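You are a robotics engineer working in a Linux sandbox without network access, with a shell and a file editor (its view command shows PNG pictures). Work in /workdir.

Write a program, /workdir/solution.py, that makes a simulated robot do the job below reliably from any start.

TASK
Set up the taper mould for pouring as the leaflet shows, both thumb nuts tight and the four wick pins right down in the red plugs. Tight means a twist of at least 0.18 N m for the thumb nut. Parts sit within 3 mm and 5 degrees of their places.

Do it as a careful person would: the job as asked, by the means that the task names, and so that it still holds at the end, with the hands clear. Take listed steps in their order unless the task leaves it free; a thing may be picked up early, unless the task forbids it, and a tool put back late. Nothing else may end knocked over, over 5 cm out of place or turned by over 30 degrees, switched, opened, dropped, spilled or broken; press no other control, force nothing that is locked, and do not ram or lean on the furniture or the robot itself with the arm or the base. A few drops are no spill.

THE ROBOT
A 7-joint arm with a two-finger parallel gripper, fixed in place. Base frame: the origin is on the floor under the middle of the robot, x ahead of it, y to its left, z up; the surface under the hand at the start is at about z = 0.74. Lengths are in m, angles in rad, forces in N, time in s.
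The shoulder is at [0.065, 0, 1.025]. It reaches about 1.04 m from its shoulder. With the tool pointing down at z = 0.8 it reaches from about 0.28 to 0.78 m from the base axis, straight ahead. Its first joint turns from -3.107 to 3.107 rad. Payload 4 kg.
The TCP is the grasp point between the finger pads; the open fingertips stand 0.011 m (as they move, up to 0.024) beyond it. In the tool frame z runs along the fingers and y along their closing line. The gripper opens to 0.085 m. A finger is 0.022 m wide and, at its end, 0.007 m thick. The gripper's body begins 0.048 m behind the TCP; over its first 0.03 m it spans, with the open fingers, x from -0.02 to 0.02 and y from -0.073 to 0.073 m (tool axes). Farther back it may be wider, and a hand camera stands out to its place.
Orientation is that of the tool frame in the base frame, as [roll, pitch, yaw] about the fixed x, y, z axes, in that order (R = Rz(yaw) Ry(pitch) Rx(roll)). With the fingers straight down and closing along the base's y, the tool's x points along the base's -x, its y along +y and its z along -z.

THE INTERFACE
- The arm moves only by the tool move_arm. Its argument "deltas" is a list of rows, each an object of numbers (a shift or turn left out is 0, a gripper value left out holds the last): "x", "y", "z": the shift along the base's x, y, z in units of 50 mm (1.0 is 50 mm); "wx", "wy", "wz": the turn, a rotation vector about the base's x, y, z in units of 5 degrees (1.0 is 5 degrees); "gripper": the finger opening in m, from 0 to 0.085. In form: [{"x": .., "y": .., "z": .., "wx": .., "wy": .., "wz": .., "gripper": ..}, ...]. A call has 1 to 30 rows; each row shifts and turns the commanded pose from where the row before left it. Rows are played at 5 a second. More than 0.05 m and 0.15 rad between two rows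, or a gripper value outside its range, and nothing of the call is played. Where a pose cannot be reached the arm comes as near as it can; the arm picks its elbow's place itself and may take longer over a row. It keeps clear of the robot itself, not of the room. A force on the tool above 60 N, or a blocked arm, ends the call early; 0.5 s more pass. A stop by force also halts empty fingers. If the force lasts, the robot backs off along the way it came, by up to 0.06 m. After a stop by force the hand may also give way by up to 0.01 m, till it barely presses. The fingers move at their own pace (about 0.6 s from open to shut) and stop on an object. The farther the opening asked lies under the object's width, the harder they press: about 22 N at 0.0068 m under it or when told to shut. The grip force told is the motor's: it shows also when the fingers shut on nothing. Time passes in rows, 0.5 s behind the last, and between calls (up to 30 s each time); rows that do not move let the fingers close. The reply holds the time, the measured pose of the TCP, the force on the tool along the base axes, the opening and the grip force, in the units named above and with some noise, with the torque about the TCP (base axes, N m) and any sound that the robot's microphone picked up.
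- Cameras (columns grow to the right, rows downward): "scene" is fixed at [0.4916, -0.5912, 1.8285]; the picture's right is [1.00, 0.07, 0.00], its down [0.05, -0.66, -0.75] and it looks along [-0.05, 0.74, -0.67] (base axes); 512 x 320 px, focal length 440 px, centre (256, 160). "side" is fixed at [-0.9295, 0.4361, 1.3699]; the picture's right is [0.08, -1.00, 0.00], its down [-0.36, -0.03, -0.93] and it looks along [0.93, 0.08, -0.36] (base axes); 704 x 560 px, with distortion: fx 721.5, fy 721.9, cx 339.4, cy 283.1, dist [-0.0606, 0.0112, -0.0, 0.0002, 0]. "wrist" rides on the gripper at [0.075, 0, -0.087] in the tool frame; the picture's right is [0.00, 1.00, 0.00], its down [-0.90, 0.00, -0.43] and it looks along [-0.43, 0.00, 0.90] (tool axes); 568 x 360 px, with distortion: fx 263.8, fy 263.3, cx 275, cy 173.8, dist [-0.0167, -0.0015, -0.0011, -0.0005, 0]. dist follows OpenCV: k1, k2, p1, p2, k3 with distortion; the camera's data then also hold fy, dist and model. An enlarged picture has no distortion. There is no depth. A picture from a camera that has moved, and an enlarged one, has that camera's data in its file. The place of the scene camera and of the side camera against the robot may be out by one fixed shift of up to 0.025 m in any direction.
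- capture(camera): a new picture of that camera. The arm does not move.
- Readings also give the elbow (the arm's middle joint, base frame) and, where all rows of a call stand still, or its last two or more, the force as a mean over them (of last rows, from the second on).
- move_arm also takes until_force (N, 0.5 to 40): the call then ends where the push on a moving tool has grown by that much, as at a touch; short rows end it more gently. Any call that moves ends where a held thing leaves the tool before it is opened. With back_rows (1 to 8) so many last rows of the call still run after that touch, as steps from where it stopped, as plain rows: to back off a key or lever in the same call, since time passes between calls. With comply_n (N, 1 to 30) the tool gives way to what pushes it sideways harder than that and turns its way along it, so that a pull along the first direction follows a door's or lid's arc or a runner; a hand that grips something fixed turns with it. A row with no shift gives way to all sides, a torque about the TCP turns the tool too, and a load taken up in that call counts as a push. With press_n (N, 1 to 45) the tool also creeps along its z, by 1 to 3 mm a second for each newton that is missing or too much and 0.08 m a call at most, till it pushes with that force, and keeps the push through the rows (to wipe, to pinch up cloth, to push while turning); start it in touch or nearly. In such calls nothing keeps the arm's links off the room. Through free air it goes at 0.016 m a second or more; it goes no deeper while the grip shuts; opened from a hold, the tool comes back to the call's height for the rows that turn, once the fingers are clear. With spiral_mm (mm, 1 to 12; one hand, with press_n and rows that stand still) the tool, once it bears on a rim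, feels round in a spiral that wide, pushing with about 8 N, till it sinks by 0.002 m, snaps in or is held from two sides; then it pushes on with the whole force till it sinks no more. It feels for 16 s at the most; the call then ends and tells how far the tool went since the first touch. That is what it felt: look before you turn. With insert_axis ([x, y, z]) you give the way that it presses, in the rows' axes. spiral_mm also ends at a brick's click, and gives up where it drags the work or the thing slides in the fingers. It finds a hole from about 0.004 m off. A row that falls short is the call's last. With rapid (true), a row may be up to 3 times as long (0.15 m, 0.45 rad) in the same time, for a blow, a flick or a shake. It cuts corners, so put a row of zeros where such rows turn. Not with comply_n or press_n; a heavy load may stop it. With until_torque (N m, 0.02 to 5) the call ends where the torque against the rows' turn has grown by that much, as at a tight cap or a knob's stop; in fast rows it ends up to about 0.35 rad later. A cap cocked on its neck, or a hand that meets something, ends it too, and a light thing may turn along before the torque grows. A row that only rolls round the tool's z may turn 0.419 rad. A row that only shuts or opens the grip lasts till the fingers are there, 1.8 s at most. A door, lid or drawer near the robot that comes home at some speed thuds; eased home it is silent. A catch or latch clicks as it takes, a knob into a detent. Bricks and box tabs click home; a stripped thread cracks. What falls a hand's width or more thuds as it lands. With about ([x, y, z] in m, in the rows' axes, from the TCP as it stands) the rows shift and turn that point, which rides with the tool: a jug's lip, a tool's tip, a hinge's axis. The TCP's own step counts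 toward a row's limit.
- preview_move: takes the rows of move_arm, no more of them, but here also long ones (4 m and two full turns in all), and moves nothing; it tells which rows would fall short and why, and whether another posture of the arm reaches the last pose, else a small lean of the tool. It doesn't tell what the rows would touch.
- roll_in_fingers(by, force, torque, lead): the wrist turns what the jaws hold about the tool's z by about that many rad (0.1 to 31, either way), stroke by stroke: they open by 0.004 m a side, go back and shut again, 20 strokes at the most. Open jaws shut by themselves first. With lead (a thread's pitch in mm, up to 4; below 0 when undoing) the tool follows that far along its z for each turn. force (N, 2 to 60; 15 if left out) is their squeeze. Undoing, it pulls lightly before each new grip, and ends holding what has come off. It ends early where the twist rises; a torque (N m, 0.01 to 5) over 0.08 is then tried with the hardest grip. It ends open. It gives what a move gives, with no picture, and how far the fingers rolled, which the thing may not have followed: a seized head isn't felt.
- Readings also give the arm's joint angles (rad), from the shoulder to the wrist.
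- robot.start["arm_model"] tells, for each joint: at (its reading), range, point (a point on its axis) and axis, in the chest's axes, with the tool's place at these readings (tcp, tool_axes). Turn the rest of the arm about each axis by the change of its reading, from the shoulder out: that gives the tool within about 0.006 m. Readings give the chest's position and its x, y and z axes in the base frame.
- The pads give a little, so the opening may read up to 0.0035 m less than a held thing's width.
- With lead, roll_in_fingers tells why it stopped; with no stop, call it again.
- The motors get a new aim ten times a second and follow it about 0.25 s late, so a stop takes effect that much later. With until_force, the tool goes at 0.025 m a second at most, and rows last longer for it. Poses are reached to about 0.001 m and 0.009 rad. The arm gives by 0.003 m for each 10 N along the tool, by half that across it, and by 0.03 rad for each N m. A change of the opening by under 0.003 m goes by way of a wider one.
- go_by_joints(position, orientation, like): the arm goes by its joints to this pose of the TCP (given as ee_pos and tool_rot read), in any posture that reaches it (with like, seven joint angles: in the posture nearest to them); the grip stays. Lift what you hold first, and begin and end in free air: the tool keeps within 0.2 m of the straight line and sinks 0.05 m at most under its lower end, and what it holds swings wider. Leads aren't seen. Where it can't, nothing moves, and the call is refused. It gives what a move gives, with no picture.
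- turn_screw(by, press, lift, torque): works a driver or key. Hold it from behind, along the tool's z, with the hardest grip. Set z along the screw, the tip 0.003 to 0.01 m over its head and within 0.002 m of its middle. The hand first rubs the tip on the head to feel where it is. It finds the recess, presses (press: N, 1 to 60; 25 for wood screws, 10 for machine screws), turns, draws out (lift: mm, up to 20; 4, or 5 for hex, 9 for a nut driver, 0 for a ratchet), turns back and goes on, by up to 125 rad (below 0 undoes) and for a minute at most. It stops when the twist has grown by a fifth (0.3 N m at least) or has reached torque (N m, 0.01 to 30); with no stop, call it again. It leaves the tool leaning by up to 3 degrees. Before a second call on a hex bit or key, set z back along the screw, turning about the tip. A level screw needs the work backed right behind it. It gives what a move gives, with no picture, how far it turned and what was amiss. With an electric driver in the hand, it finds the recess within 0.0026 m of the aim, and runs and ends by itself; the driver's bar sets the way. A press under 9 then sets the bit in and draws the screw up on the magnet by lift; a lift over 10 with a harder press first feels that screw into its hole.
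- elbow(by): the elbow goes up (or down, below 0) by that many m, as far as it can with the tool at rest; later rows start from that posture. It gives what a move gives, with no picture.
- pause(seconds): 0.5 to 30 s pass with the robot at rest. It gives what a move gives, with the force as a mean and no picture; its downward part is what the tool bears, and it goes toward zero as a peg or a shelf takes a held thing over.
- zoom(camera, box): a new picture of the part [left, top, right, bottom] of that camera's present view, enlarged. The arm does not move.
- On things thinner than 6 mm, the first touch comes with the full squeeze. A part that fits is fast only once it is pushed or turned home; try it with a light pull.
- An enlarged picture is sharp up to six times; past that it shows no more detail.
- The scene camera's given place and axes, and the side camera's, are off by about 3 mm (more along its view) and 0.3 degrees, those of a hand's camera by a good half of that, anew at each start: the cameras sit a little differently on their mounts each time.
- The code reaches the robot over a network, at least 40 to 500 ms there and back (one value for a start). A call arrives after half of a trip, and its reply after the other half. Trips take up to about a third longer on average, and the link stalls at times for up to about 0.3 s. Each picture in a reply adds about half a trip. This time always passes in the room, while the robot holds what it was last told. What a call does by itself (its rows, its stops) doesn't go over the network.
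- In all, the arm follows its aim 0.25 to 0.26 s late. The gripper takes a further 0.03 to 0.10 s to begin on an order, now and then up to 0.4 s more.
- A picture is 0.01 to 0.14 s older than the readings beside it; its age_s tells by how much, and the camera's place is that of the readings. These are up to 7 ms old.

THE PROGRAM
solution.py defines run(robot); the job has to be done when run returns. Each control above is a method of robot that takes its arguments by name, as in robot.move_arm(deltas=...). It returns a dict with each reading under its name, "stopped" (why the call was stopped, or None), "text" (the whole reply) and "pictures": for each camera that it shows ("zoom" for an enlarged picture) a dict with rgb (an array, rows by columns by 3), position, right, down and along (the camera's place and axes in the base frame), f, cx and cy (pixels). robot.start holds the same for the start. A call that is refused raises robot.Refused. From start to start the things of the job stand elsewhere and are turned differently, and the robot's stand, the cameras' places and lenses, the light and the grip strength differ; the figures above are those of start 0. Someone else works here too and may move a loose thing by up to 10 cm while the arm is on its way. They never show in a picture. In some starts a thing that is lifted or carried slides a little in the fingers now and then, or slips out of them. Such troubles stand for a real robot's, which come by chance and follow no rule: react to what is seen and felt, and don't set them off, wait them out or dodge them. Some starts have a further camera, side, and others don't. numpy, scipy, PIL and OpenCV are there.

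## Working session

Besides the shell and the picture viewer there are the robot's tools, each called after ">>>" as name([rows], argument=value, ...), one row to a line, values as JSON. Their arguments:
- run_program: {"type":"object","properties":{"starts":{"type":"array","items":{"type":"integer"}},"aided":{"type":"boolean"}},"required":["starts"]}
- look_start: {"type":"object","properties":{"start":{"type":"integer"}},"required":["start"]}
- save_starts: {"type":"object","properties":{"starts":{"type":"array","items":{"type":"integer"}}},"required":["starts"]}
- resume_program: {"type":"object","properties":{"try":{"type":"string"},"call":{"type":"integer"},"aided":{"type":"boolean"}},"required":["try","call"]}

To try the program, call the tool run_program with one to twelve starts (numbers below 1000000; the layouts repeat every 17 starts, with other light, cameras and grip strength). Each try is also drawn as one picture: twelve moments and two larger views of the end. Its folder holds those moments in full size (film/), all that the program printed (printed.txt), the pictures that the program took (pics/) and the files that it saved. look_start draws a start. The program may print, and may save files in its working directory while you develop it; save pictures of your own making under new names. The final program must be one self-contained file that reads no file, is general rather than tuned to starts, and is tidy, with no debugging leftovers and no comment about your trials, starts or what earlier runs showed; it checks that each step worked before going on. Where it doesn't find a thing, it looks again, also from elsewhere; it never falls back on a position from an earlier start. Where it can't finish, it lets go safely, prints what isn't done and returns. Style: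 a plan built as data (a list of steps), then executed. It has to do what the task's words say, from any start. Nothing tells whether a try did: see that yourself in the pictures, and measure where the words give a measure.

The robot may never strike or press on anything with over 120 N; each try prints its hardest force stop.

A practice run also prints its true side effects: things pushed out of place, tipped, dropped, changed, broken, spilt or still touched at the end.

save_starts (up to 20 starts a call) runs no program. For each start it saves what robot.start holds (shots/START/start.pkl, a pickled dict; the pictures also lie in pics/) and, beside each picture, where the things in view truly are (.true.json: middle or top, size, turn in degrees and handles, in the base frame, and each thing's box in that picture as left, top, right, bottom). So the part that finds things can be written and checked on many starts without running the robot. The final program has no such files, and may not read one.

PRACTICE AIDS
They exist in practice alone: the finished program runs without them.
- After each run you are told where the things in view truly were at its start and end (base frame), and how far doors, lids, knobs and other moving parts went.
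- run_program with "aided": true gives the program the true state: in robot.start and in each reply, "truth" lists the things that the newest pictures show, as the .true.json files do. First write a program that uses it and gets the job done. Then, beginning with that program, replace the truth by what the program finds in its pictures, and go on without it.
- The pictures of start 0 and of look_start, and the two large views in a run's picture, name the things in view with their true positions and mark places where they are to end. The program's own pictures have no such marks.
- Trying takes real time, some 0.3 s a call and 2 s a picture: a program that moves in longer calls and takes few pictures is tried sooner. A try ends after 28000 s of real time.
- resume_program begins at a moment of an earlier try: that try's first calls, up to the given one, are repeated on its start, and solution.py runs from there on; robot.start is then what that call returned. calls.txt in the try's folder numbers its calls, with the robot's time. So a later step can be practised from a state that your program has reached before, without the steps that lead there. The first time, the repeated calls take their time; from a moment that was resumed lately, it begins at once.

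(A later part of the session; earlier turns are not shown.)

View /tmp/a.png

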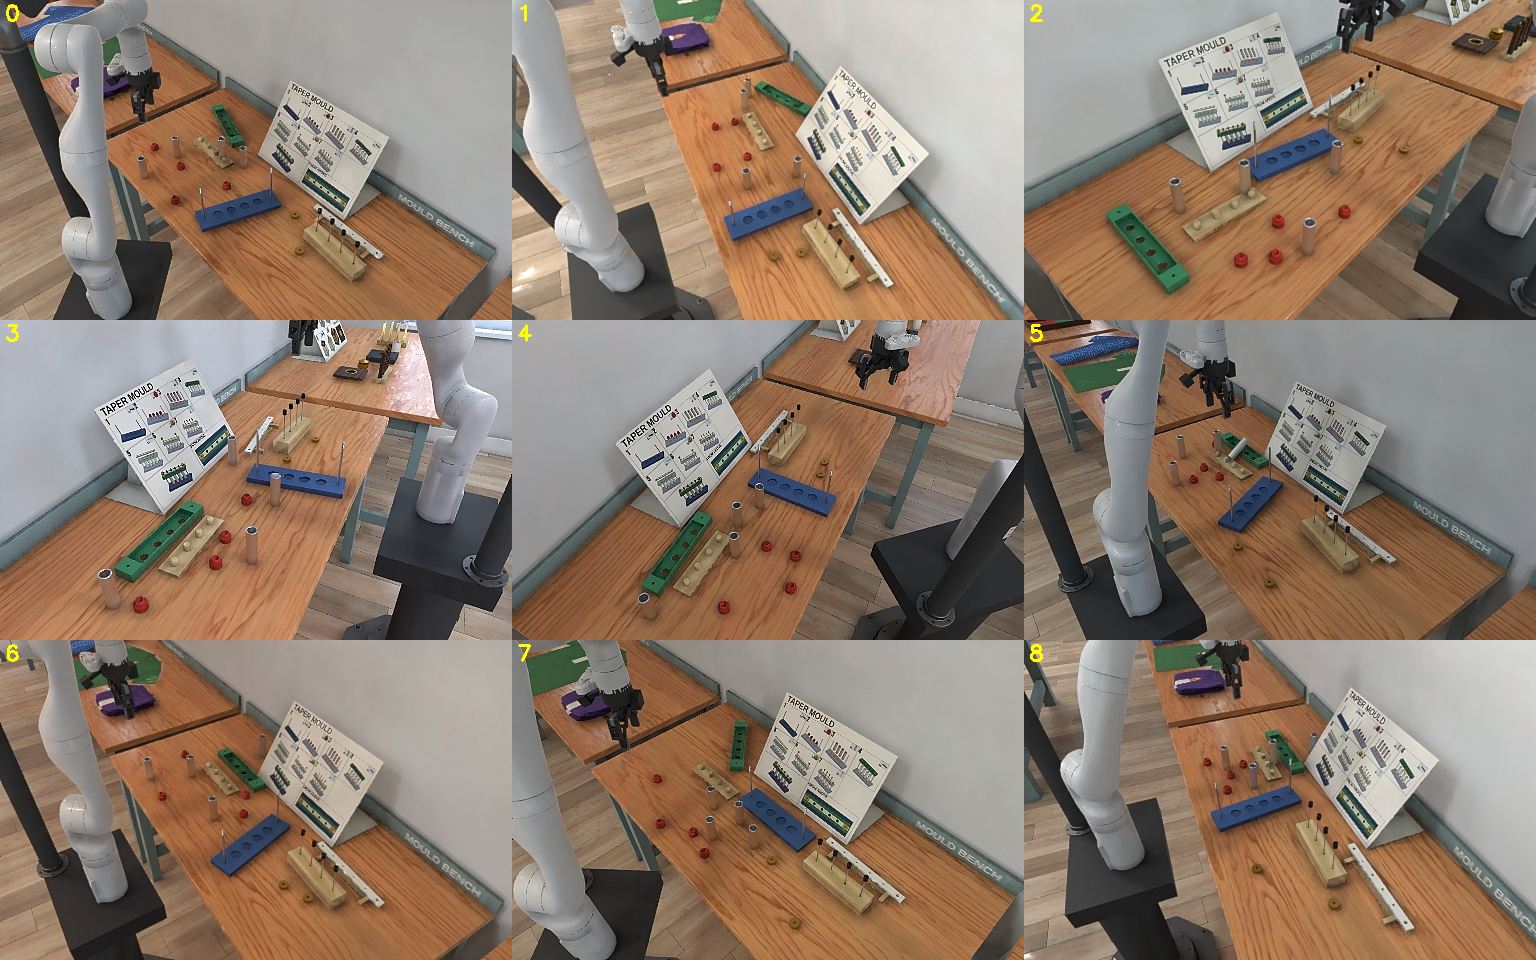

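View /tmp/b.png

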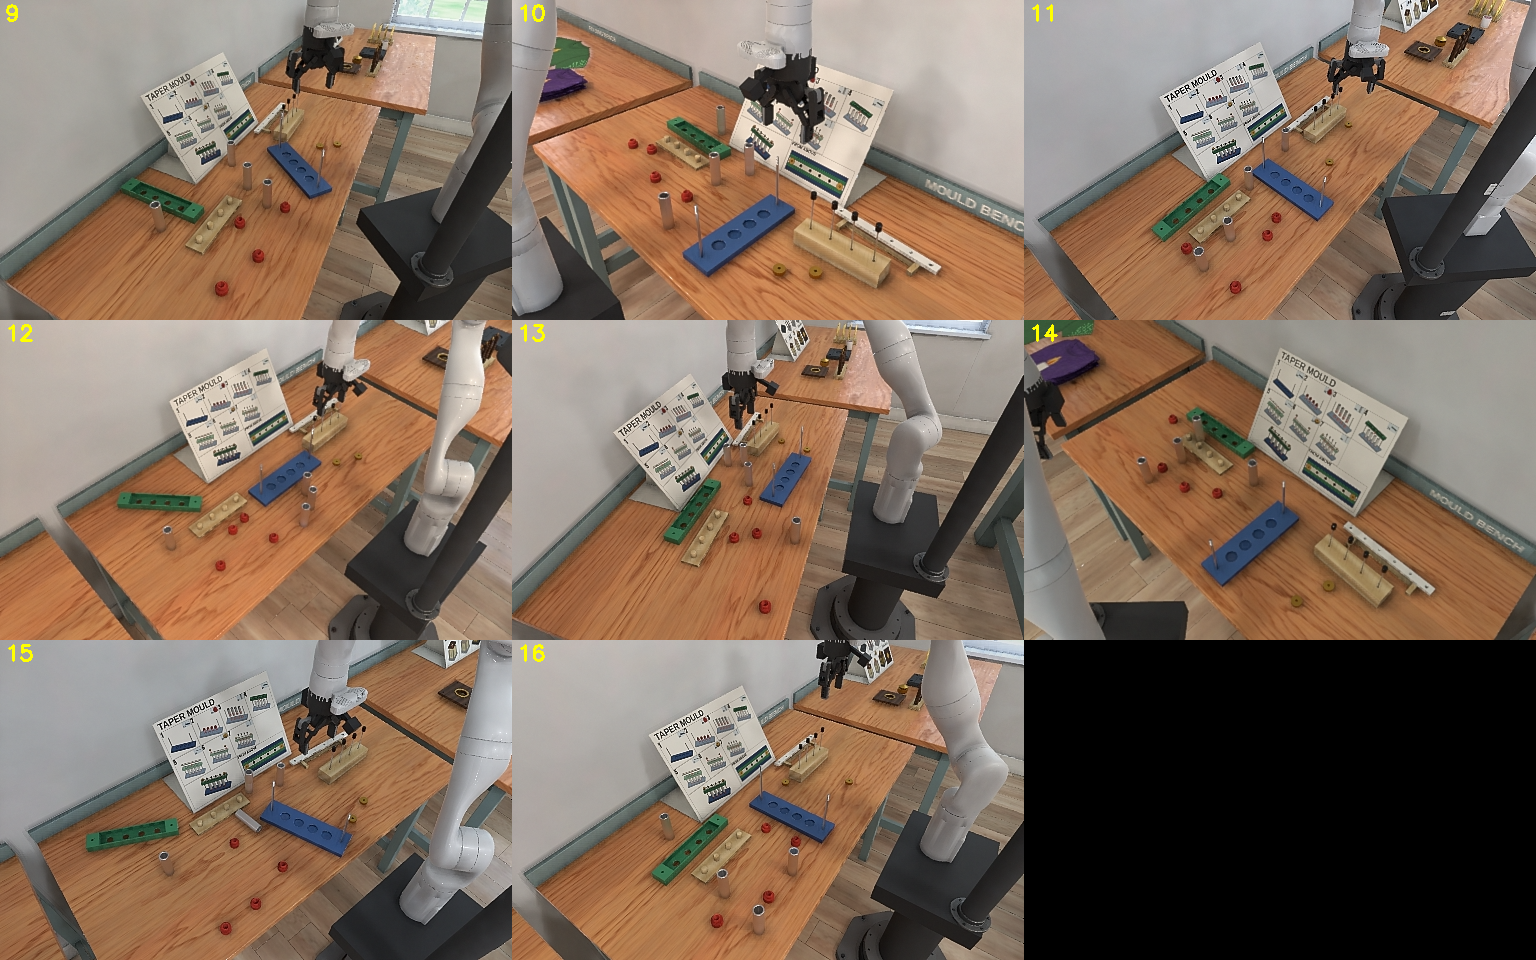

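```bash
cd /workdir; cat > /tmp/m.py <<'E'
import pickle, cv2, numpy as np, json, glob
for s in range(17):
    seen={}
    for f in sorted(glob.glob(f'shots/{s}/pics/*.true.json')):
        for t in json.load(open(f))['things']:
            seen[(t['name'],tuple(t['centre']))]=t
    print('--',s)
    for k in sorted(seen):
        t=seen[k]
        if t['name']=='wick pin' and t['tilt']<3: 
            print('   pin',t['centre'], end=''); continue
        print('  ',t['name'],t['centre'],'r=%.2f'%np.hypot(*t['centre'][:2]),t['size'] if s==0 else '',t['yaw'],t['tilt'],t['foot_top_z'], {a:b for a,b in t.items() if a not in('name','centre','size','yaw','tilt','foot_top_z','box')} or '')
    print()
E
python3 /tmp/m.py
cat > solution.py <<'E'
def run(robot):
    for cam in ("scene","side"):
        p = robot.start["pictures"].get(cam)
        if p is None: continue
    r = robot.zoom(camera="side", box=[240,170,440,330])
    r = robot.zoom(camera="scene", box=[255,78,395,225])
    print(r["text"])
E
```

```text
-- 0
   mould base [0.357, 0.356, 0.817] r=0.50 [0.27, 0.08, 0.154] -153.0 0 [0.74, 0.894] 
   mould tube [0.013, 0.492, 0.785] r=0.49 [0.026, 0.026, 0.09] 99.0 0 [0.74, 0.83] 
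   mould tube [0.105, 0.61, 0.785] r=0.62 [0.026, 0.026, 0.09] 169.0 0 [0.74, 0.83] 
   mould tube [0.273, 0.606, 0.795] r=0.66 [0.026, 0.026, 0.09] -19.0 0 [0.75, 0.84] 
   mould tube [0.354, 0.572, 0.785] r=0.67 [0.026, 0.026, 0.09] -52.0 0 [0.74, 0.83] 
   pin guide [0.7, 0.291, 0.756] r=0.76 [0.264, 0.02, 0.008] -45.0 0 [0.752, 0.76] 
   pouring head [0.265, 0.803, 0.752] r=0.85 [0.264, 0.048, 0.024] 116.0 0 [0.74, 0.764] 
   thumb nut [0.541, 0.347, 0.747] r=0.64 [0.026, 0.026, 0.014] 99.0 0 [0.74, 0.754] 
   tip plug [0.009, 0.647, 0.752] r=0.65 [0.029, 0.029, 0.024] -180.0 0 [0.74, 0.764] 
   tip plug [0.129, 0.548, 0.752] r=0.56 [0.029, 0.029, 0.024] -19.0 0 [0.74, 0.764] 
   tip plug [0.144, 0.383, 0.752] r=0.41 [0.029, 0.029, 0.024] 47.0 0 [0.74, 0.764] 
   tip plug [0.306, 0.462, 0.752] r=0.55 [0.029, 0.029, 0.024] 130.0 0 [0.74, 0.764] 
   pin [0.605, 0.262, 0.812]   pin [0.638, 0.225, 0.812]   pin [0.669, 0.188, 0.812]   pin [0.703, 0.151, 0.812]
-- 1
   mould base [0.495, 0.015, 0.817] r=0.50  180.0 0 [0.74, 0.894] 
   mould tube [0.474, 0.141, 0.785] r=0.49  -114.0 0 [0.74, 0.83] 
   mould tube [0.609, 0.505, 0.785] r=0.79  -147.0 0 [0.74, 0.83] 
   mould tube [0.643, 0.119, 0.785] r=0.65  -77.0 0 [0.74, 0.83] 
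   mould tube [0.649, 0.564, 0.785] r=0.86  7.0 0 [0.74, 0.83] 
   pin guide [0.693, -0.192, 0.756] r=0.72  -88.0 0 [0.752, 0.76] 
   pouring head [0.768, 0.486, 0.752] r=0.91  116.0 0 [0.74, 0.764] 
   thumb nut [0.451, -0.118, 0.747] r=0.47  -122.0 0 [0.74, 0.754] 
   tip plug [0.406, 0.255, 0.752] r=0.48  139.0 0 [0.74, 0.764] 
   tip plug [0.465, 0.445, 0.752] r=0.64  -38.0 0 [0.74, 0.764] 
   tip plug [0.521, 0.257, 0.752] r=0.58  -74.0 0 [0.74, 0.764] 
   tip plug [0.542, 0.44, 0.752] r=0.70  -108.0 0 [0.74, 0.764] 
   pin [0.592, -0.102, 0.812]   pin [0.596, -0.152, 0.812]   pin [0.598, -0.201, 0.812]   pin [0.602, -0.251, 0.812]
-- 2
   mould base [0.571, 0.151, 0.817] r=0.59  -104.0 0 [0.74, 0.894] 
   mould tube [0.335, 0.374, 0.785] r=0.50  28.0 0 [0.74, 0.83] 
   mould tube [0.452, 0.125, 0.785] r=0.47  -14.0 0 [0.74, 0.83] 
   mould tube [0.557, 0.34, 0.795] r=0.65  -83.0 0 [0.75, 0.84] 
   mould tube [0.631, 0.48, 0.785] r=0.79  -124.0 0 [0.74, 0.83] 
   pin guide [0.647, -0.152, 0.756] r=0.66  -90.0 0 [0.752, 0.76] 
   pouring head [0.592, 0.6, 0.752] r=0.84  175.0 0 [0.74, 0.764] 
   thumb nut [0.479, -0.019, 0.747] r=0.48  -98.0 0 [0.74, 0.754] 
   tip plug [0.342, 0.234, 0.752] r=0.41  -37.0 0 [0.74, 0.764] 
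   tip plug [0.371, 0.435, 0.752] r=0.57  149.0 0 [0.74, 0.764] 
   tip plug [0.418, 0.489, 0.752] r=0.64  166.0 0 [0.74, 0.764] 
   tip plug [0.434, 0.359, 0.752] r=0.56  -54.0 0 [0.74, 0.764] 
   pin [0.544, -0.066, 0.812]   pin [0.55, -0.116, 0.812]   pin [0.554, -0.165, 0.812]   pin [0.56, -0.214, 0.812]
-- 3
   mould base [0.427, 0.026, 0.817] r=0.43  -172.0 0 [0.74, 0.894] 
   mould tube [0.41, 0.351, 0.785] r=0.54  37.0 0 [0.74, 0.83] 
   mould tube [0.445, 0.14, 0.785] r=0.47  -109.0 0 [0.74, 0.83] 
   mould tube [0.604, 0.574, 0.785] r=0.83  -20.0 0 [0.74, 0.83] 
   mould tube [0.639, 0.009, 0.785] r=0.64  91.0 0 [0.74, 0.83] 
   pin guide [0.632, -0.174, 0.756] r=0.66  -83.0 0 [0.752, 0.76] 
   pouring head [0.624, 0.382, 0.752] r=0.73  -93.0 0 [0.74, 0.764] 
   thumb nut [0.493, -0.07, 0.747] r=0.50  -79.0 0 [0.74, 0.754] 
   tip plug [0.475, 0.398, 0.752] r=0.62  -141.0 0 [0.74, 0.764] 
   tip plug [0.495, 0.318, 0.752] r=0.59  -91.0 0 [0.74, 0.764] 
   tip plug [0.514, 0.166, 0.752] r=0.54  -65.0 0 [0.74, 0.764] 
   tip plug [0.551, 0.556, 0.752] r=0.78  -168.0 0 [0.74, 0.764] 
   pin [0.527, -0.287, 0.812]   pin [0.528, -0.237, 0.812]   pin [0.531, -0.189, 0.812]   pin [0.532, -0.139, 0.812]
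-- 4
   mould base [0.407, 0.377, 0.817] r=0.55  45.0 0 [0.74, 0.894] 
   mould tube [0.131, 0.83, 0.785] r=0.84  -108.0 0 [0.74, 0.83] 
   mould tube [0.237, 0.598, 0.785] r=0.64  24.0 0 [0.74, 0.83] 
   mould tube [0.335, 0.566, 0.785] r=0.66  119.0 0 [0.74, 0.83] 
   mould tube [0.384, 0.487, 0.785] r=0.62  -136.0 0 [0.74, 0.83] 
   pin guide [0.711, 0.351, 0.756] r=0.79  -45.0 0 [0.752, 0.76] 
   pouring head [0.288, 0.741, 0.752] r=0.80  -42.0 0 [0.74, 0.764] 
   thumb nut [0.45, 0.26, 0.747] r=0.52  18.0 0 [0.74, 0.754] 
   tip plug [0.096, 0.661, 0.752] r=0.67  165.0 0 [0.74, 0.764] 
   tip plug [0.097, 0.488, 0.752] r=0.50  -137.0 0 [0.74, 0.764] 
   tip plug [0.182, 0.446, 0.752] r=0.48  121.0 0 [0.74, 0.764] 
   tip plug [0.235, 0.511, 0.752] r=0.56  109.0 0 [0.74, 0.764] 
   pin [0.565, 0.37, 0.812]   pin [0.6, 0.335, 0.812]   pin [0.633, 0.299, 0.812]   pin [0.669, 0.264, 0.812]
-- 5
   mould base [0.492, 0.159, 0.817] r=0.52  25.0 0 [0.74, 0.894] 
   mould tube [0.343, 0.404, 0.785] r=0.53  53.0 0 [0.74, 0.83] 
   mould tube [0.437, 0.548, 0.785] r=0.70  124.0 0 [0.74, 0.83] 
   mould tube [0.556, 0.488, 0.795] r=0.74  68.0 0 [0.75, 0.84] 
   mould tube [0.609, 0.431, 0.775] r=0.75  29.0 58 [0.738, 0.813] 
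   pin guide [0.651, -0.155, 0.756] r=0.67  -90.0 0 [0.752, 0.76] 
   pouring head [0.638, 0.445, 0.752] r=0.78  -88.0 0 [0.74, 0.764] 
   thumb nut [0.349, 0.016, 0.747] r=0.35  -93.0 0 [0.74, 0.754] 
   tip plug [0.399, 0.386, 0.752] r=0.56  -100.0 0 [0.74, 0.764] 
   tip plug [0.463, 0.429, 0.752] r=0.63  -110.0 0 [0.74, 0.764] 
   tip plug [0.479, 0.347, 0.752] r=0.59  -8.0 0 [0.74, 0.764] 
   tip plug [0.578, 0.549, 0.752] r=0.80  -8.0 0 [0.74, 0.764] 
   pin [0.548, -0.207, 0.812]   pin [0.553, -0.157, 0.812]   pin [0.56, -0.109, 0.812]   pin [0.565, -0.059, 0.812]
-- 6
   mould base [0.478, -0.075, 0.817] r=0.48  14.0 0 [0.74, 0.894] 
   mould tube [0.345, 0.4, 0.785] r=0.53  -29.0 0 [0.74, 0.83] 
   mould tube [0.437, 0.092, 0.785] r=0.45  -162.0 0 [0.74, 0.83] 
   mould tube [0.477, 0.332, 0.785] r=0.58  56.0 0 [0.74, 0.83] 
   mould tube [0.764, 0.303, 0.785] r=0.82  77.0 0 [0.74, 0.83] 
   pin guide [0.646, -0.321, 0.756] r=0.72  -91.0 0 [0.752, 0.76] 
   pouring head [0.641, 0.264, 0.752] r=0.69  -90.0 0 [0.74, 0.764] 
   thumb nut [0.467, -0.254, 0.747] r=0.53  -89.0 0 [0.74, 0.754] 
   tip plug [0.337, 0.279, 0.752] r=0.44  -122.0 0 [0.74, 0.764] 
   tip plug [0.51, 0.46, 0.752] r=0.69  57.0 0 [0.74, 0.764] 
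   tip plug [0.525, 0.053, 0.752] r=0.53  -164.0 0 [0.74, 0.764] 
   tip plug [0.581, 0.129, 0.752] r=0.60  -147.0 0 [0.74, 0.764] 
   pin [0.552, -0.358, 0.812]   pin [0.553, -0.308, 0.812]   pin [0.557, -0.259, 0.812]   pin [0.558, -0.209, 0.812]
-- 7
   mould base [0.487, 0.417, 0.817] r=0.64  -45.0 0 [0.74, 0.894] 
   mould tube [0.284, 0.461, 0.785] r=0.54  -81.0 0 [0.74, 0.83] 
   mould tube [0.299, 0.339, 0.785] r=0.45  12.0 0 [0.74, 0.83] 
   mould tube [0.376, 0.401, 0.785] r=0.55  -52.0 0 [0.74, 0.83] 
   mould tube [0.425, 0.314, 0.785] r=0.53  -72.0 0 [0.74, 0.83] 
   pin guide [0.737, 0.242, 0.756] r=0.78  -46.0 0 [0.752, 0.76] 
   pouring head [0.338, 0.765, 0.752] r=0.84  91.0 0 [0.74, 0.764] 
   thumb nut [0.479, 0.261, 0.747] r=0.55  -57.0 0 [0.74, 0.754] 
   tip plug [0.074, 0.575, 0.752] r=0.58  14.0 0 [0.74, 0.764] 
   tip plug [0.13, 0.381, 0.752] r=0.40  -60.0 0 [0.74, 0.764] 
   tip plug [0.238, 0.351, 0.752] r=0.42  -52.0 0 [0.74, 0.764] 
   tip plug [0.283, 0.277, 0.752] r=0.40  -123.0 0 [0.74, 0.764] 
   pin [0.605, 0.245, 0.812]   pin [0.641, 0.211, 0.812]   pin [0.675, 0.176, 0.812]   pin [0.712, 0.142, 0.812]
-- 8
   mould base [0.446, 0.046, 0.817] r=0.45  -174.0 0 [0.74, 0.894] 
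   mould tube [0.413, 0.282, 0.785] r=0.50  -78.0 0 [0.74, 0.83] 
   mould tube [0.471, 0.151, 0.785] r=0.49  -97.0 0 [0.74, 0.83] 
   mould tube [0.572, 0.243, 0.795] r=0.62  -79.0 0 [0.75, 0.84] 
   mould tube [0.728, 0.245, 0.785] r=0.77  72.0 0 [0.74, 0.83] 
   pin guide [0.637, -0.327, 0.756] r=0.72  -90.0 0 [0.752, 0.76] 
   pouring head [0.633, 0.296, 0.752] r=0.70  -89.0 0 [0.74, 0.764] 
   thumb nut [0.373, -0.172, 0.747] r=0.41  26.0 0 [0.74, 0.754] 
   tip plug [0.355, 0.333, 0.752] r=0.49  -92.0 0 [0.74, 0.764] 
   tip plug [0.383, 0.159, 0.752] r=0.41  58.0 0 [0.74, 0.764] 
   tip plug [0.415, 0.231, 0.752] r=0.47  -64.0 0 [0.74, 0.764] 
   tip plug [0.471, 0.274, 0.752] r=0.54  81.0 0 [0.74, 0.764] 
   pin [0.542, -0.262, 0.812]   pin [0.543, -0.212, 0.812]   pin [0.545, -0.163, 0.812]   pin [0.545, -0.113, 0.812]
-- 9
   mould base [0.379, 0.314, 0.817] r=0.49  7.0 0 [0.74, 0.894] 
   mould tube [0.258, 0.461, 0.785] r=0.53  138.0 0 [0.74, 0.83] 
   mould tube [0.266, 0.754, 0.785] r=0.80  -26.0 0 [0.74, 0.83] 
   mould tube [0.347, 0.491, 0.785] r=0.60  133.0 0 [0.74, 0.83] 
   mould tube [0.473, 0.507, 0.785] r=0.69  138.0 0 [0.74, 0.83] 
   pin guide [0.711, 0.28, 0.756] r=0.76  -45.0 0 [0.752, 0.76] 
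   pouring head [0.365, 0.744, 0.752] r=0.83  -136.0 0 [0.74, 0.764] 
   thumb nut [0.467, 0.183, 0.747] r=0.50  -73.0 0 [0.74, 0.754] 
   tip plug [0.047, 0.643, 0.752] r=0.64  152.0 0 [0.74, 0.764] 
   tip plug [0.1, 0.541, 0.752] r=0.55  110.0 0 [0.74, 0.764] 
   tip plug [0.214, 0.554, 0.752] r=0.59  -139.0 0 [0.74, 0.764] 
   tip plug [0.228, 0.418, 0.752] r=0.48  10.0 0 [0.74, 0.764] 
   pin [0.574, 0.285, 0.812]   pin [0.61, 0.25, 0.812]   pin [0.644, 0.215, 0.812]   pin [0.68, 0.18, 0.812]
-- 10
   mould base [0.45, -0.158, 0.817] r=0.48  -178.0 0 [0.74, 0.894] 
   mould tube [0.349, -0.017, 0.785] r=0.35  69.0 0 [0.74, 0.83] 
   mould tube [0.53, 0.033, 0.785] r=0.53  -40.0 0 [0.74, 0.83] 
   mould tube [0.623, 0.005, 0.785] r=0.62  -101.0 0 [0.74, 0.83] 
   mould tube [0.709, 0.225, 0.785] r=0.74  -4.0 0 [0.74, 0.83] 
   pin guide [0.651, -0.39, 0.756] r=0.76  -92.0 0 [0.752, 0.76] 
   pouring head [0.627, 0.242, 0.752] r=0.67  -92.0 0 [0.74, 0.764] 
   thumb nut [0.428, -0.293, 0.747] r=0.52  -75.0 0 [0.74, 0.754] 
   tip plug [0.427, 0.157, 0.752] r=0.45  -81.0 0 [0.74, 0.764] 
   tip plug [0.438, 0.033, 0.752] r=0.44  -155.0 0 [0.74, 0.764] 
   tip plug [0.473, 0.348, 0.752] r=0.59  154.0 0 [0.74, 0.764] 
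   tip plug [0.495, 0.283, 0.752] r=0.57  -8.0 0 [0.74, 0.764] 
   pin [0.539, -0.279, 0.812]   pin [0.545, -0.329, 0.812]   pin [0.549, -0.377, 0.812]   pin [0.554, -0.427, 0.812]
-- 11
   mould base [0.217, 0.504, 0.817] r=0.55  44.0 0 [0.74, 0.894] 
   mould tube [-0.024, 0.757, 0.785] r=0.76  -27.0 0 [0.74, 0.83] 
   mould tube [0.058, 0.689, 0.785] r=0.69  -156.0 0 [0.74, 0.83] 
   mould tube [0.235, 0.633, 0.785] r=0.68  91.0 0 [0.74, 0.83] 
   mould tube [0.398, 0.507, 0.785] r=0.64  -14.0 0 [0.74, 0.83] 
   pin guide [0.568, 0.402, 0.756] r=0.70  -45.0 0 [0.752, 0.76] 
   pouring head [0.172, 0.801, 0.752] r=0.82  -43.0 0 [0.74, 0.764] 
   thumb nut [0.316, 0.365, 0.747] r=0.48  -17.0 0 [0.74, 0.754] 
   tip plug [-0.087, 0.674, 0.752] r=0.68  77.0 0 [0.74, 0.764] 
   tip plug [0.031, 0.807, 0.752] r=0.81  116.0 0 [0.74, 0.764] 
   tip plug [0.054, 0.586, 0.752] r=0.59  -28.0 0 [0.74, 0.764] 
   tip plug [0.111, 0.557, 0.752] r=0.57  -168.0 0 [0.74, 0.764] 
   pin [0.452, 0.4, 0.812]   pin [0.488, 0.365, 0.812]   pin [0.521, 0.33, 0.812]   pin [0.556, 0.295, 0.812]
-- 12
   mould base [0.511, 0.103, 0.817] r=0.52  -91.0 0 [0.74, 0.894] 
   mould tube [0.345, 0.199, 0.785] r=0.40  -12.0 0 [0.74, 0.83] 
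   mould tube [0.373, 0.134, 0.785] r=0.40  -113.0 0 [0.74, 0.83] 
   mould tube [0.425, 0.101, 0.785] r=0.44  -102.0 0 [0.74, 0.83] 
   mould tube [0.562, 0.541, 0.785] r=0.78  -28.0 0 [0.74, 0.83] 
   pin guide [0.651, -0.205, 0.756] r=0.68  -90.0 0 [0.752, 0.76] 
   pouring head [0.717, 0.469, 0.752] r=0.86  -138.0 0 [0.74, 0.764] 
   thumb nut [0.436, -0.073, 0.747] r=0.44  153.0 0 [0.74, 0.754] 
   tip plug [0.37, 0.306, 0.752] r=0.48  -31.0 0 [0.74, 0.764] 
   tip plug [0.41, 0.482, 0.752] r=0.63  80.0 0 [0.74, 0.764] 
   tip plug [0.477, 0.373, 0.752] r=0.61  171.0 0 [0.74, 0.764] 
   tip plug [0.486, 0.318, 0.752] r=0.58  -79.0 0 [0.74, 0.764] 
   pin [0.556, -0.082, 0.812]   pin [0.558, -0.18, 0.812]   pin [0.558, -0.131, 0.812]   pin [0.56, -0.23, 0.812]
-- 13
   mould base [0.401, -0.054, 0.817] r=0.40  82.0 0 [0.74, 0.894] 
   mould tube [0.308, 0.199, 0.785] r=0.37  -22.0 0 [0.74, 0.83] 
   mould tube [0.52, 0.013, 0.785] r=0.52  166.0 0 [0.74, 0.83] 
   mould tube [0.575, -0.084, 0.785] r=0.58  -168.0 0 [0.74, 0.83] 
   mould tube [0.63, -0.064, 0.785] r=0.63  168.0 0 [0.74, 0.83] 
   pin guide [0.651, -0.305, 0.756] r=0.72  -90.0 0 [0.752, 0.76] 
   pouring head [0.634, 0.184, 0.752] r=0.66  88.0 0 [0.74, 0.764] 
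   thumb nut [0.485, -0.264, 0.747] r=0.55  -105.0 0 [0.74, 0.754] 
   tip plug [0.323, 0.414, 0.752] r=0.53  -42.0 0 [0.74, 0.764] 
   tip plug [0.418, 0.213, 0.752] r=0.47  94.0 0 [0.74, 0.764] 
   tip plug [0.474, 0.249, 0.752] r=0.54  115.0 0 [0.74, 0.764] 
   tip plug [0.492, 0.096, 0.752] r=0.50  -164.0 0 [0.74, 0.764] 
   pin [0.548, -0.322, 0.812]   pin [0.554, -0.272, 0.812]   pin [0.562, -0.224, 0.812]   pin [0.567, -0.175, 0.812]
-- 14
   mould base [0.32, 0.371, 0.817] r=0.49  -136.0 0 [0.74, 0.894] 
   mould tube [0.016, 0.582, 0.785] r=0.58  -48.0 0 [0.74, 0.83] 
   mould tube [0.104, 0.656, 0.785] r=0.66  122.0 0 [0.74, 0.83] 
   mould tube [0.151, 0.738, 0.795] r=0.75  -156.0 0 [0.75, 0.84] 
   mould tube [0.319, 0.568, 0.785] r=0.65  56.0 0 [0.74, 0.83] 
   pin guide [0.657, 0.317, 0.756] r=0.73  -46.0 0 [0.752, 0.76] 
   pouring head [0.207, 0.766, 0.752] r=0.79  -43.0 0 [0.74, 0.764] 
   thumb nut [0.427, 0.207, 0.747] r=0.47  -72.0 0 [0.74, 0.754] 
   tip plug [0.049, 0.623, 0.752] r=0.62  -66.0 0 [0.74, 0.764] 
   tip plug [0.051, 0.829, 0.752] r=0.83  -7.0 0 [0.74, 0.764] 
   tip plug [0.124, 0.549, 0.752] r=0.56  77.0 0 [0.74, 0.764] 
   tip plug [0.218, 0.527, 0.752] r=0.57  -131.0 0 [0.74, 0.764] 
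   pin [0.514, 0.336, 0.812]   pin [0.548, 0.3, 0.812]   pin [0.58, 0.263, 0.812]   pin [0.615, 0.227, 0.812]
-- 15
   mould base [0.425, 0.063, 0.817] r=0.43  21.0 0 [0.74, 0.894] 
   mould tube [0.55, 0.185, 0.753] r=0.58  -83.0 90 [0.735, 0.771] 
   mould tube [0.556, 0.46, 0.785] r=0.72  -62.0 0 [0.74, 0.83] 
   mould tube [0.611, 0.002, 0.785] r=0.61  -71.0 0 [0.74, 0.83] 
   mould tube [0.652, 0.1, 0.785] r=0.66  94.0 0 [0.74, 0.83] 
   pin guide [0.641, -0.213, 0.756] r=0.68  -93.0 0 [0.752, 0.76] 
   pouring head [0.725, 0.483, 0.752] r=0.87  65.0 0 [0.74, 0.764] 
   thumb nut [0.355, -0.072, 0.747] r=0.36  -56.0 0 [0.74, 0.754] 
   tip plug [0.325, 0.433, 0.752] r=0.54  -18.0 0 [0.74, 0.764] 
   tip plug [0.328, 0.333, 0.752] r=0.47  -26.0 0 [0.74, 0.764] 
   tip plug [0.366, 0.205, 0.752] r=0.42  -147.0 0 [0.74, 0.764] 
   tip plug [0.514, 0.264, 0.752] r=0.58  8.0 0 [0.74, 0.764] 
   pin [0.532, -0.147, 0.812]   pin [0.535, -0.246, 0.812]   pin [0.535, -0.197, 0.812]   pin [0.538, -0.296, 0.812]
-- 16
   mould base [0.476, 0.126, 0.817] r=0.49  -2.0 0 [0.74, 0.894] 
   mould tube [0.342, 0.486, 0.785] r=0.59  -75.0 0 [0.74, 0.83] 
   mould tube [0.362, 0.304, 0.785] r=0.47  154.0 0 [0.74, 0.83] 
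   mould tube [0.467, 0.458, 0.785] r=0.65  -109.0 0 [0.74, 0.83] 
   mould tube [0.727, 0.402, 0.785] r=0.83  136.0 0 [0.74, 0.83] 
   pin guide [0.652, -0.203, 0.756] r=0.68  -93.0 0 [0.752, 0.76] 
   pouring head [0.638, 0.395, 0.752] r=0.75  -88.0 0 [0.74, 0.764] 
   thumb nut [0.577, -0.006, 0.747] r=0.58  154.0 0 [0.74, 0.754] 
   tip plug [0.37, 0.406, 0.752] r=0.55  28.0 0 [0.74, 0.764] 
   tip plug [0.406, 0.211, 0.752] r=0.46  -58.0 0 [0.74, 0.764] 
   tip plug [0.434, 0.527, 0.752] r=0.68  -38.0 0 [0.74, 0.764] 
   tip plug [0.509, 0.215, 0.752] r=0.55  -65.0 0 [0.74, 0.764] 
   pin [0.555, -0.22, 0.812]   pin [0.557, -0.169, 0.812]   pin [0.56, -0.121, 0.812]   pin [0.562, -0.071, 0.812]
```

>>> run_program(starts=[0], aided=true)

```text
start 0: the program ran to its end; ended at 1 s after 2 calls; force stops 0; side effects: none; picture: runs/002_start0/film.png
truly, at the start (base frame, m): mould base middle [0.357, 0.356, 0.817], turned -153.0 degrees; tip plug middle [0.009, 0.647, 0.752], turned -180.0 degrees; tip plug middle [0.129, 0.548, 0.752], turned -19.0 degrees; tip plug middle [0.306, 0.462, 0.752], turned 130.0 degrees; tip plug middle [0.144, 0.383, 0.752], turned 47.0 degrees; mould tube middle [0.105, 0.61, 0.785], turned 169.0 degrees; mould tube middle [0.273, 0.606, 0.795], turned -19.0 degrees; mould tube middle [0.013, 0.492, 0.785], turned 99.0 degrees; mould tube middle [0.354, 0.572, 0.785], turned -52.0 degrees; pouring head middle [0.265, 0.803, 0.752], turned 116.0 degrees; pin guide middle [0.7, 0.291, 0.756], turned -45.0 degrees; wick pin middle [0.605, 0.262, 0.812], turned -48.0 degrees; wick pin middle [0.638, 0.225, 0.812], turned -48.0 degrees; wick pin middle [0.669, 0.188, 0.812], turned -48.0 degrees; wick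 pin middle [0.703, 0.151, 0.812], turned -48.0 degrees; thumb nut middle [0.541, 0.347, 0.747], turned 99.0 degrees
truly, at the end (base frame, m): mould base middle [0.357, 0.356, 0.817], turned -153.0 degrees; tip plug middle [0.009, 0.647, 0.752], turned -180.0 degrees; tip plug middle [0.129, 0.548, 0.752], turned -19.0 degrees; tip plug middle [0.306, 0.462, 0.752], turned 130.0 degrees; tip plug middle [0.144, 0.383, 0.752], turned 47.0 degrees; mould tube middle [0.105, 0.61, 0.785], turned 169.0 degrees; mould tube middle [0.273, 0.606, 0.795], turned -19.0 degrees; mould tube middle [0.013, 0.492, 0.785], turned 99.0 degrees; mould tube middle [0.354, 0.572, 0.785], turned -52.0 degrees; pouring head middle [0.265, 0.803, 0.752], turned 116.0 degrees; pin guide middle [0.7, 0.291, 0.756], turned -45.0 degrees; wick pin middle [0.605, 0.262, 0.812], turned -48.0 degrees; wick pin middle [0.638, 0.225, 0.812], turned -48.0 degrees; wick pin middle [0.669, 0.188, 0.812], turned -48.0 degrees; wick pin middle [0.703, 0.151, 0.812], turned -48.0 degrees; thumb nut middle [0.541, 0.347, 0.747], turned 99.0 degrees
2.18 times; it has an f, cx and cy of its own
```

```bash
cd /workdir; ls -R runs; cat runs/002_start0/calls.txt; cat runs/002_start0/printed.txt; cat runs/002_start0/pics/*zoom.json
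```

```text
runs:
002_start0

runs/002_start0:
calls.txt
film
film.png
pics
printed.txt
solution.py

runs/002_start0/film:
00_0s.png
01_0s.png
02_0s.png
03_0s.png
04_0s.png
05_0s.png
06_1s.png
07_1s.png
08_1s.png
09_1s.png
10_1s.png
11_1s.png

runs/002_start0/pics:
000_scene.json
000_scene.png
000_side.json
000_side.png
000_wrist.json
000_wrist.png
001_zoom.json
001_zoom.png
002_zoom.json
002_zoom.png
1 0.3 s zoom
2 0.9 s zoom
2.18 times; it has an f, cx and cy of its own
{"position": [-0.9295, 0.4361, 1.3699], "right": [0.0844, -0.9964, 0.0], "down": [-0.3588, -0.0304, -0.9329], "along": [0.9296, 0.0787, -0.3601], "f": 2532.8, "cx": 349.8, "cy": 398.1, "age_s": 0.096}{"position": [0.4916, -0.5912, 1.8285], "right": [0.9973, 0.073, 0.0], "down": [0.0485, -0.6637, -0.7465], "along": [-0.0545, 0.7445, -0.6654], "f": 956.9, "cx": 105.8, "cy": 178.5, "age_s": 0.078}
```

View /workdir/runs/002_start0/film.png

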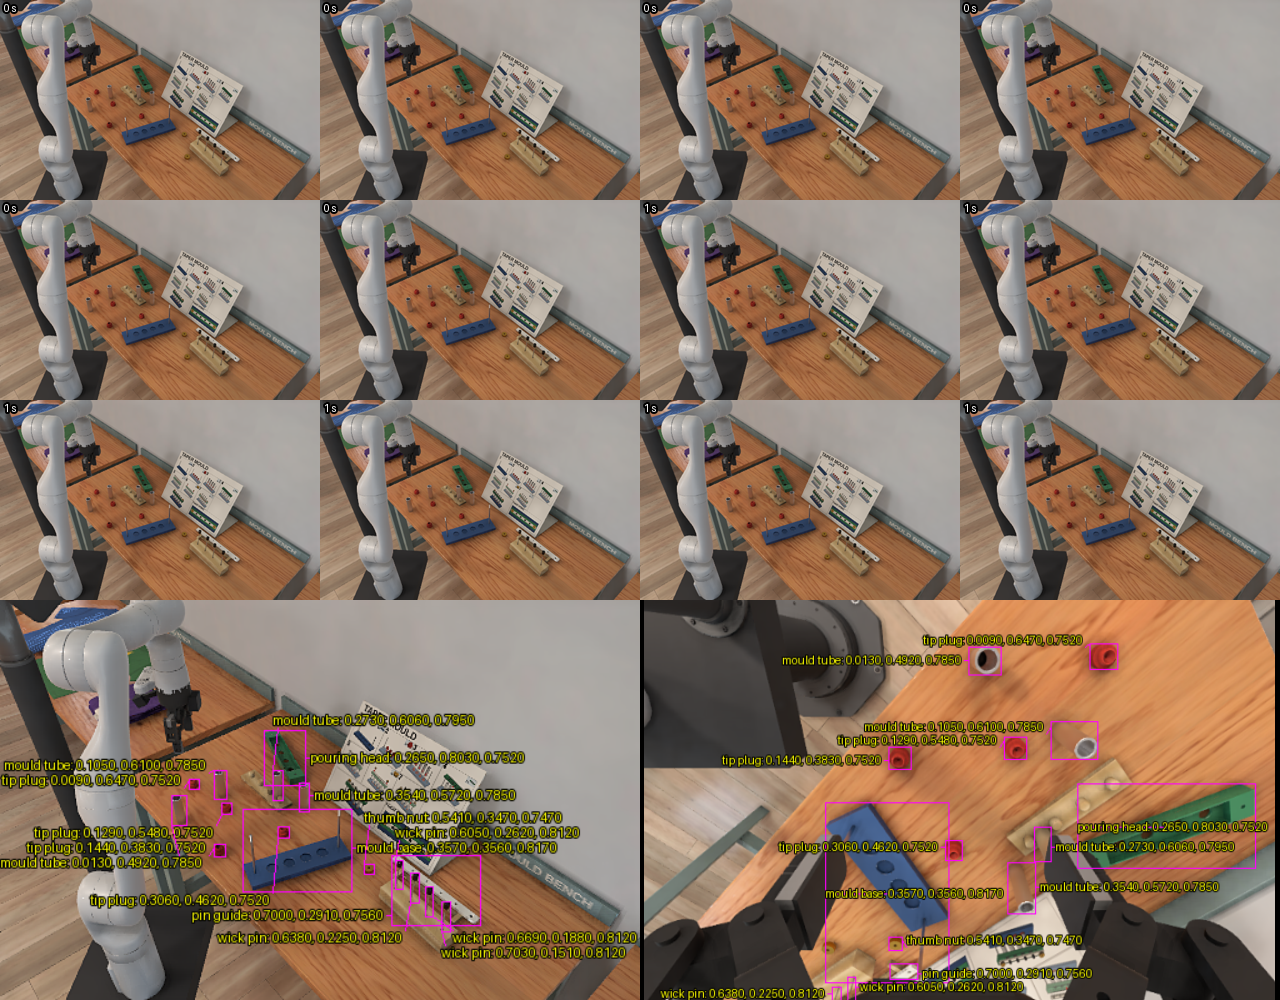

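```bash
cd /workdir; mkdir -p dev; cat > dev/lib0.py <<'E'
import numpy as np, cv2, math
from scipy.spatial.transform import Rotation as Rot
CAM_T=np.array([0.075,0,-0.087])
def down(yaw, pitch=0.0):
    """yaw: heading of the camera's view; pitch>0 tips fingers forward"""
    return Rot.from_euler('z',yaw).as_matrix()@Rot.from_euler('y',-pitch).as_matrix()@np.diag([-1.,1,-1])
class Arm:
    def __init__(s,robot):
        s.r=robot; s.take(robot.start); s.g=0.085
    def take(s,r):
        s.last=r
        if 'ee_pos' in r:
            s.p=np.array(r['ee_pos']); s.R=Rot.from_euler('xyz',r['tool_rot']).as_matrix()
        return r
    def rows(s,p,R,step=0.04,ang=0.14,p0=None,R0=None):
        p0=s.p if p0 is None else p0; R0=s.R if R0 is None else R0
        d=np.array(p)-p0; w=Rot.from_matrix(R@R0.T).as_rotvec()
        n=max(1,int(math.ceil(max(np.linalg.norm(d)/step,np.linalg.norm(w)/ang))))
        d=d/n/0.05; w=np.degrees(w)/n/5
        return [dict(x=d[0],y=d[1],z=d[2],wx=w[0],wy=w[1],wz=w[2]) for i in range(n)]
    def go(s,p,R=None,step=0.04,**k):
        rows=s.rows(p,s.R if R is None else R,step)
        for i in range(0,len(rows),30):
            r=s.take(s.r.move_arm(deltas=rows[i:i+30],**k))
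        return r
    def grip(s,w):
        return s.take(s.r.move_arm(deltas=[dict(gripper=w)]))
    def cam_to(s,target,dist,yaw,pitch=0.0):
        R=down(yaw,pitch); along=R@np.array([-0.43,0,0.903])
        c=np.array(target)-along*dist
        return s.go(c-R@CAM_T,R)
E
cat dev/lib0.py > solution.py; cat >> solution.py <<'E'
def run(robot):
    a=Arm(robot)
    r=a.cam_to([0.57,0.55,0.87],0.36,np.radians(45),np.radians(10))
    print(r['text']); print(list(r['pictures']), list(r))
    robot.capture(camera='wrist')
    robot.zoom(camera='wrist',box=[140,40,420,250])
    for b in ([140,40,280,140],[270,40,410,140],[140,110,280,210],[270,110,410,210],[140,170,280,270],[270,170,410,270]):
        robot.zoom(camera='wrist',box=b)
E
```

```text
(no output)
```

>>> run_program(starts=[0], aided=true)

```text
start 0: the program ran to its end; ended at 8 s after 9 calls; force stops 0; side effects: none; picture: runs/003_start0/film.png
truly, at the start (base frame, m): mould base middle [0.357, 0.356, 0.817], turned -153.0 degrees; tip plug middle [0.009, 0.647, 0.752], turned -180.0 degrees; tip plug middle [0.129, 0.548, 0.752], turned -19.0 degrees; tip plug middle [0.306, 0.462, 0.752], turned 130.0 degrees; tip plug middle [0.144, 0.383, 0.752], turned 47.0 degrees; mould tube middle [0.105, 0.61, 0.785], turned 169.0 degrees; mould tube middle [0.273, 0.606, 0.795], turned -19.0 degrees; mould tube middle [0.013, 0.492, 0.785], turned 99.0 degrees; mould tube middle [0.354, 0.572, 0.785], turned -52.0 degrees; pouring head middle [0.265, 0.803, 0.752], turned 116.0 degrees; pin guide middle [0.7, 0.291, 0.756], turned -45.0 degrees; wick pin middle [0.605, 0.262, 0.812], turned -48.0 degrees; wick pin middle [0.638, 0.225, 0.812], turned -48.0 degrees; wick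 pin middle [0.669, 0.188, 0.812], turned -48.0 degrees; wick pin middle [0.703, 0.151, 0.812], turned -48.0 degrees; thumb nut middle [0.541, 0.347, 0.747], turned 99.0 degrees
truly, at the end (base frame, m): mould base middle [0.357, 0.356, 0.817], turned -153.0 degrees; tip plug middle [0.009, 0.647, 0.752], turned -180.0 degrees; tip plug middle [0.129, 0.548, 0.752], turned -19.0 degrees; tip plug middle [0.306, 0.462, 0.752], turned 130.0 degrees; tip plug middle [0.144, 0.383, 0.752], turned 47.0 degrees; mould tube middle [0.105, 0.61, 0.785], turned 169.0 degrees; mould tube middle [0.273, 0.606, 0.795], turned -19.0 degrees; mould tube middle [0.013, 0.492, 0.785], turned 99.0 degrees; mould tube middle [0.354, 0.572, 0.785], turned -52.0 degrees; pouring head middle [0.265, 0.803, 0.752], turned 116.0 degrees; pin guide middle [0.7, 0.291, 0.756], turned -45.0 degrees; wick pin middle [0.605, 0.262, 0.812], turned -48.0 degrees; wick pin middle [0.638, 0.225, 0.812], turned -48.0 degrees; wick pin middle [0.669, 0.188, 0.812], turned -48.0 degrees; wick pin middle [0.703, 0.151, 0.812], turned -48.0 degrees; thumb nut middle [0.541, 0.347, 0.747], turned 99.0 degrees
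clock: 3.1
ee_pos: [0.4859, 0.4652, 1.0899]
tool_rot: [3.138, 0.174, -2.361]
wrist_force: [0.1, 0.0, 0.1]
moment: [0.0, 0.01, 0.01]
gripper_width: 0.0854
grip_force: 0.0
joint angles: [0.799, 0.688, -0.082, 0.745, 0.063, 1.538, 3.067]
elbow: [0.2512, 0.1864, 1.3518]
joints allow a turn about the tool's z of: [6.283, 0.0]
chest position: [0.0003, 0.0001, 1.025]
chest axes: [[1.0, -0.0001, 0.0], [0.0001, 1.0, 0.0], [0.0, 0.0, 1.0]]
[] ['stopped', 'text', 'clock', 'ee_pos', 'tool_rot', 'wrist_force', 'moment', 'gripper_width', 'grip_force', 'joint angles', 'elbow', "joints allow a turn about the tool's z of", 'chest position', 'chest axes', 'truth', 'pictures']
```

```bash
cd /workdir; python3 - <<'E'
import pickle
for s in range(17):
    d=pickle.load(open(f'shots/{s}/start.pkl','rb'))
    print(s,d['ee_pos'],d['joint angles'],d['elbow'],d['chest position'],d['chest axes'][0], d['arm_model']['range'][6], d['arm_model']['point'][1])
E
ls runs/003_start0/pics; cat runs/003_start0/calls.txt
```

```text
0 [0.0826, 0.4521, 1.0622] [1.484, 0.346, -0.052, 1.384, 0.019, 1.412, 1.606] [0.0765, 0.1405, 1.421] [0.0002, 0.0001, 1.025] [1.0, 0.0002, 0.0] [-3.05433, 3.05433] [0.0654, -0.0005, 0.0]
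1 [0.3101, 0.325, 1.0887] [0.906, 0.236, -0.009, 1.45, 0.002, 1.457, 2.227] [0.1261, 0.0732, 1.4334] [0.0001, -0.0002, 1.0245] [1.0, -0.0004, 0.0] [-3.05433, 3.05433] [0.0642, -0.0033, 0.0]
2 [0.4873, 0.0279, 1.0487] [-0.667, 0.552, -1.216, 1.475, 0.517, 1.471, 2.59] [0.2257, -0.1427, 1.3838] [0.0001, -0.0001, 1.0247] [1.0, -0.0004, 0.0] [-3.05433, 3.05433] [0.0567, -0.0042, 0.0]
3 [0.4577, -0.0466, 1.1017] [0.831, 0.557, 1.63, 1.473, -0.559, 1.684, -2.403] [0.2229, 0.1583, 1.3789] [0.0001, -0.0003, 1.0248] [1.0, -0.0004, 0.0] [-3.05433, 3.05433] [0.064, -0.0036, 0.0]
4 [0.4905, 0.0962, 1.0358] [-0.457, 0.559, -1.129, 1.464, 0.504, 1.436, 2.463] [0.2532, -0.1045, 1.3844] [-0.0001, -0.0001, 1.0248] [1.0, 0.0002, 0.0] [-3.05433, 3.05433] [0.0576, -0.0048, 0.0]
5 [0.4172, 0.194, 1.0896] [0.009, 0.288, -0.665, 1.443, 0.178, 1.471, 2.47] [0.1773, -0.0063, 1.4312] [0.0002, -0.0002, 1.025] [1.0, -0.0004, 0.0] [-3.05433, 3.05433] [0.06, -0.0054, 0.0]
6 [0.2698, 0.2619, 1.1175] [0.869, 0.052, -0.024, 1.576, 0.002, 1.513, 2.248] [0.0764, 0.0116, 1.4462] [-0.0001, 0.0, 1.0249] [1.0, -0.0004, 0.0] [-3.05433, 3.05433] [0.0641, -0.0035, 0.0]
7 [0.1074, 0.4247, 1.0644] [1.431, 0.284, -0.035, 1.461, 0.01, 1.396, 1.676] [0.0806, 0.1187, 1.4303] [-0.0, -0.0001, 1.0247] [1.0, 0.0, 0.0] [-3.05433, 3.05433] [0.0653, -0.0008, 0.0]
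8 [0.462, 0.286, 1.0266] [0.45, 0.476, -0.274, 1.316, 0.127, 1.365, 2.421] [0.2365, 0.0772, 1.3986] [0.0001, -0.0, 1.0247] [1.0, -0.0004, 0.0] [-3.05433, 3.05433] [0.0623, -0.0048, 0.0]
9 [0.335, 0.315, 1.0507] [0.859, 0.269, 0.012, 1.527, -0.003, 1.346, 2.295] [0.1377, 0.0821, 1.4286] [-0.0002, 0.0, 1.0248] [1.0, 0.0, 0.0] [-3.05433, 3.05433] [0.0641, -0.0035, 0.0]
10 [0.4796, -0.2556, 1.0418] [-0.175, 0.482, 0.621, 1.312, -0.276, 1.433, -2.361] [0.2557, -0.0437, 1.3977] [-0.0, -0.0, 1.0245] [1.0, -0.0004, 0.0] [-3.05433, 3.05433] [0.0591, -0.0053, 0.0]
11 [0.3191, 0.331, 1.0375] [0.894, 0.283, -0.014, 1.553, 0.003, 1.307, 2.234] [0.1342, 0.0882, 1.427] [0.0002, 0.0001, 1.0247] [1.0, 0.0, 0.0] [-3.05433, 3.05433] [0.0642, -0.0034, 0.0]
12 [0.4361, 0.0138, 1.0476] [2.175, -0.714, 1.405, 1.689, 0.702, 1.59, 2.335] [0.226, -0.2154, 1.3482] [-0.0, -0.0001, 1.0248] [1.0, -0.0004, 0.0] [-3.05433, 3.05433] [0.0644, 0.0031, 0.0]
13 [0.5133, 0.0303, 1.0112] [-0.609, 0.649, -1.192, 1.477, 0.604, 1.422, 2.541] [0.2577, -0.1519, 1.3648] [-0.0, 0.0001, 1.0248] [1.0, 0.0, 0.0] [-3.05433, 3.05433] [0.0569, -0.0044, 0.0]
14 [-0.0707, 0.4261, 1.077] [1.555, 0.361, -0.464, 1.354, 0.161, 1.461, 1.131] [0.0679, 0.1466, 1.4194] [-0.0001, -0.0, 1.0247] [1.0, 0.0002, 0.0] [-3.05433, 3.05433] [0.0654, -0.0001, 0.0]
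15 [0.4368, 0.0584, 1.088] [2.285, -0.611, 1.459, 1.569, 0.607, 1.635, 2.337] [0.2256, -0.1721, 1.3716] [-0.0, -0.0001, 1.0249] [1.0, -0.0004, 0.0] [-3.05433, 3.05433] [0.0641, 0.0035, 0.0]
16 [0.4877, -0.0971, 1.0776] [0.599, 0.634, 1.527, 1.417, -0.635, 1.67, -2.293] [0.2782, 0.1326, 1.3604] [-0.0001, 0.0001, 1.0248] [1.0, -0.0004, 0.0] [-3.05433, 3.05433] [0.063, -0.0044, 0.0]
000_scene.json
000_scene.png
000_side.json
000_side.png
000_wrist.json
000_wrist.png
002_wrist.json
002_wrist.png
003_zoom.json
003_zoom.png
004_zoom.json
004_zoom.png
005_zoom.json
005_zoom.png
007_zoom.json
007_zoom.png
008_zoom.json
008_zoom.png
009_zoom.json
009_zoom.png
010_zoom.json
010_zoom.png
1 3.1 s move_arm
2 3.5 s capture
3 4.0 s zoom
4 4.6 s zoom
5 5.2 s zoom
6 5.8 s zoom
7 6.4 s zoom
8 6.9 s zoom
9 7.5 s zoom
```

View /workdir/runs/003_start0/pics/002_zoom.png

```text
The path /workdir/runs/003_start0/pics/002_zoom.png does not exist. Please provide a valid path.
```

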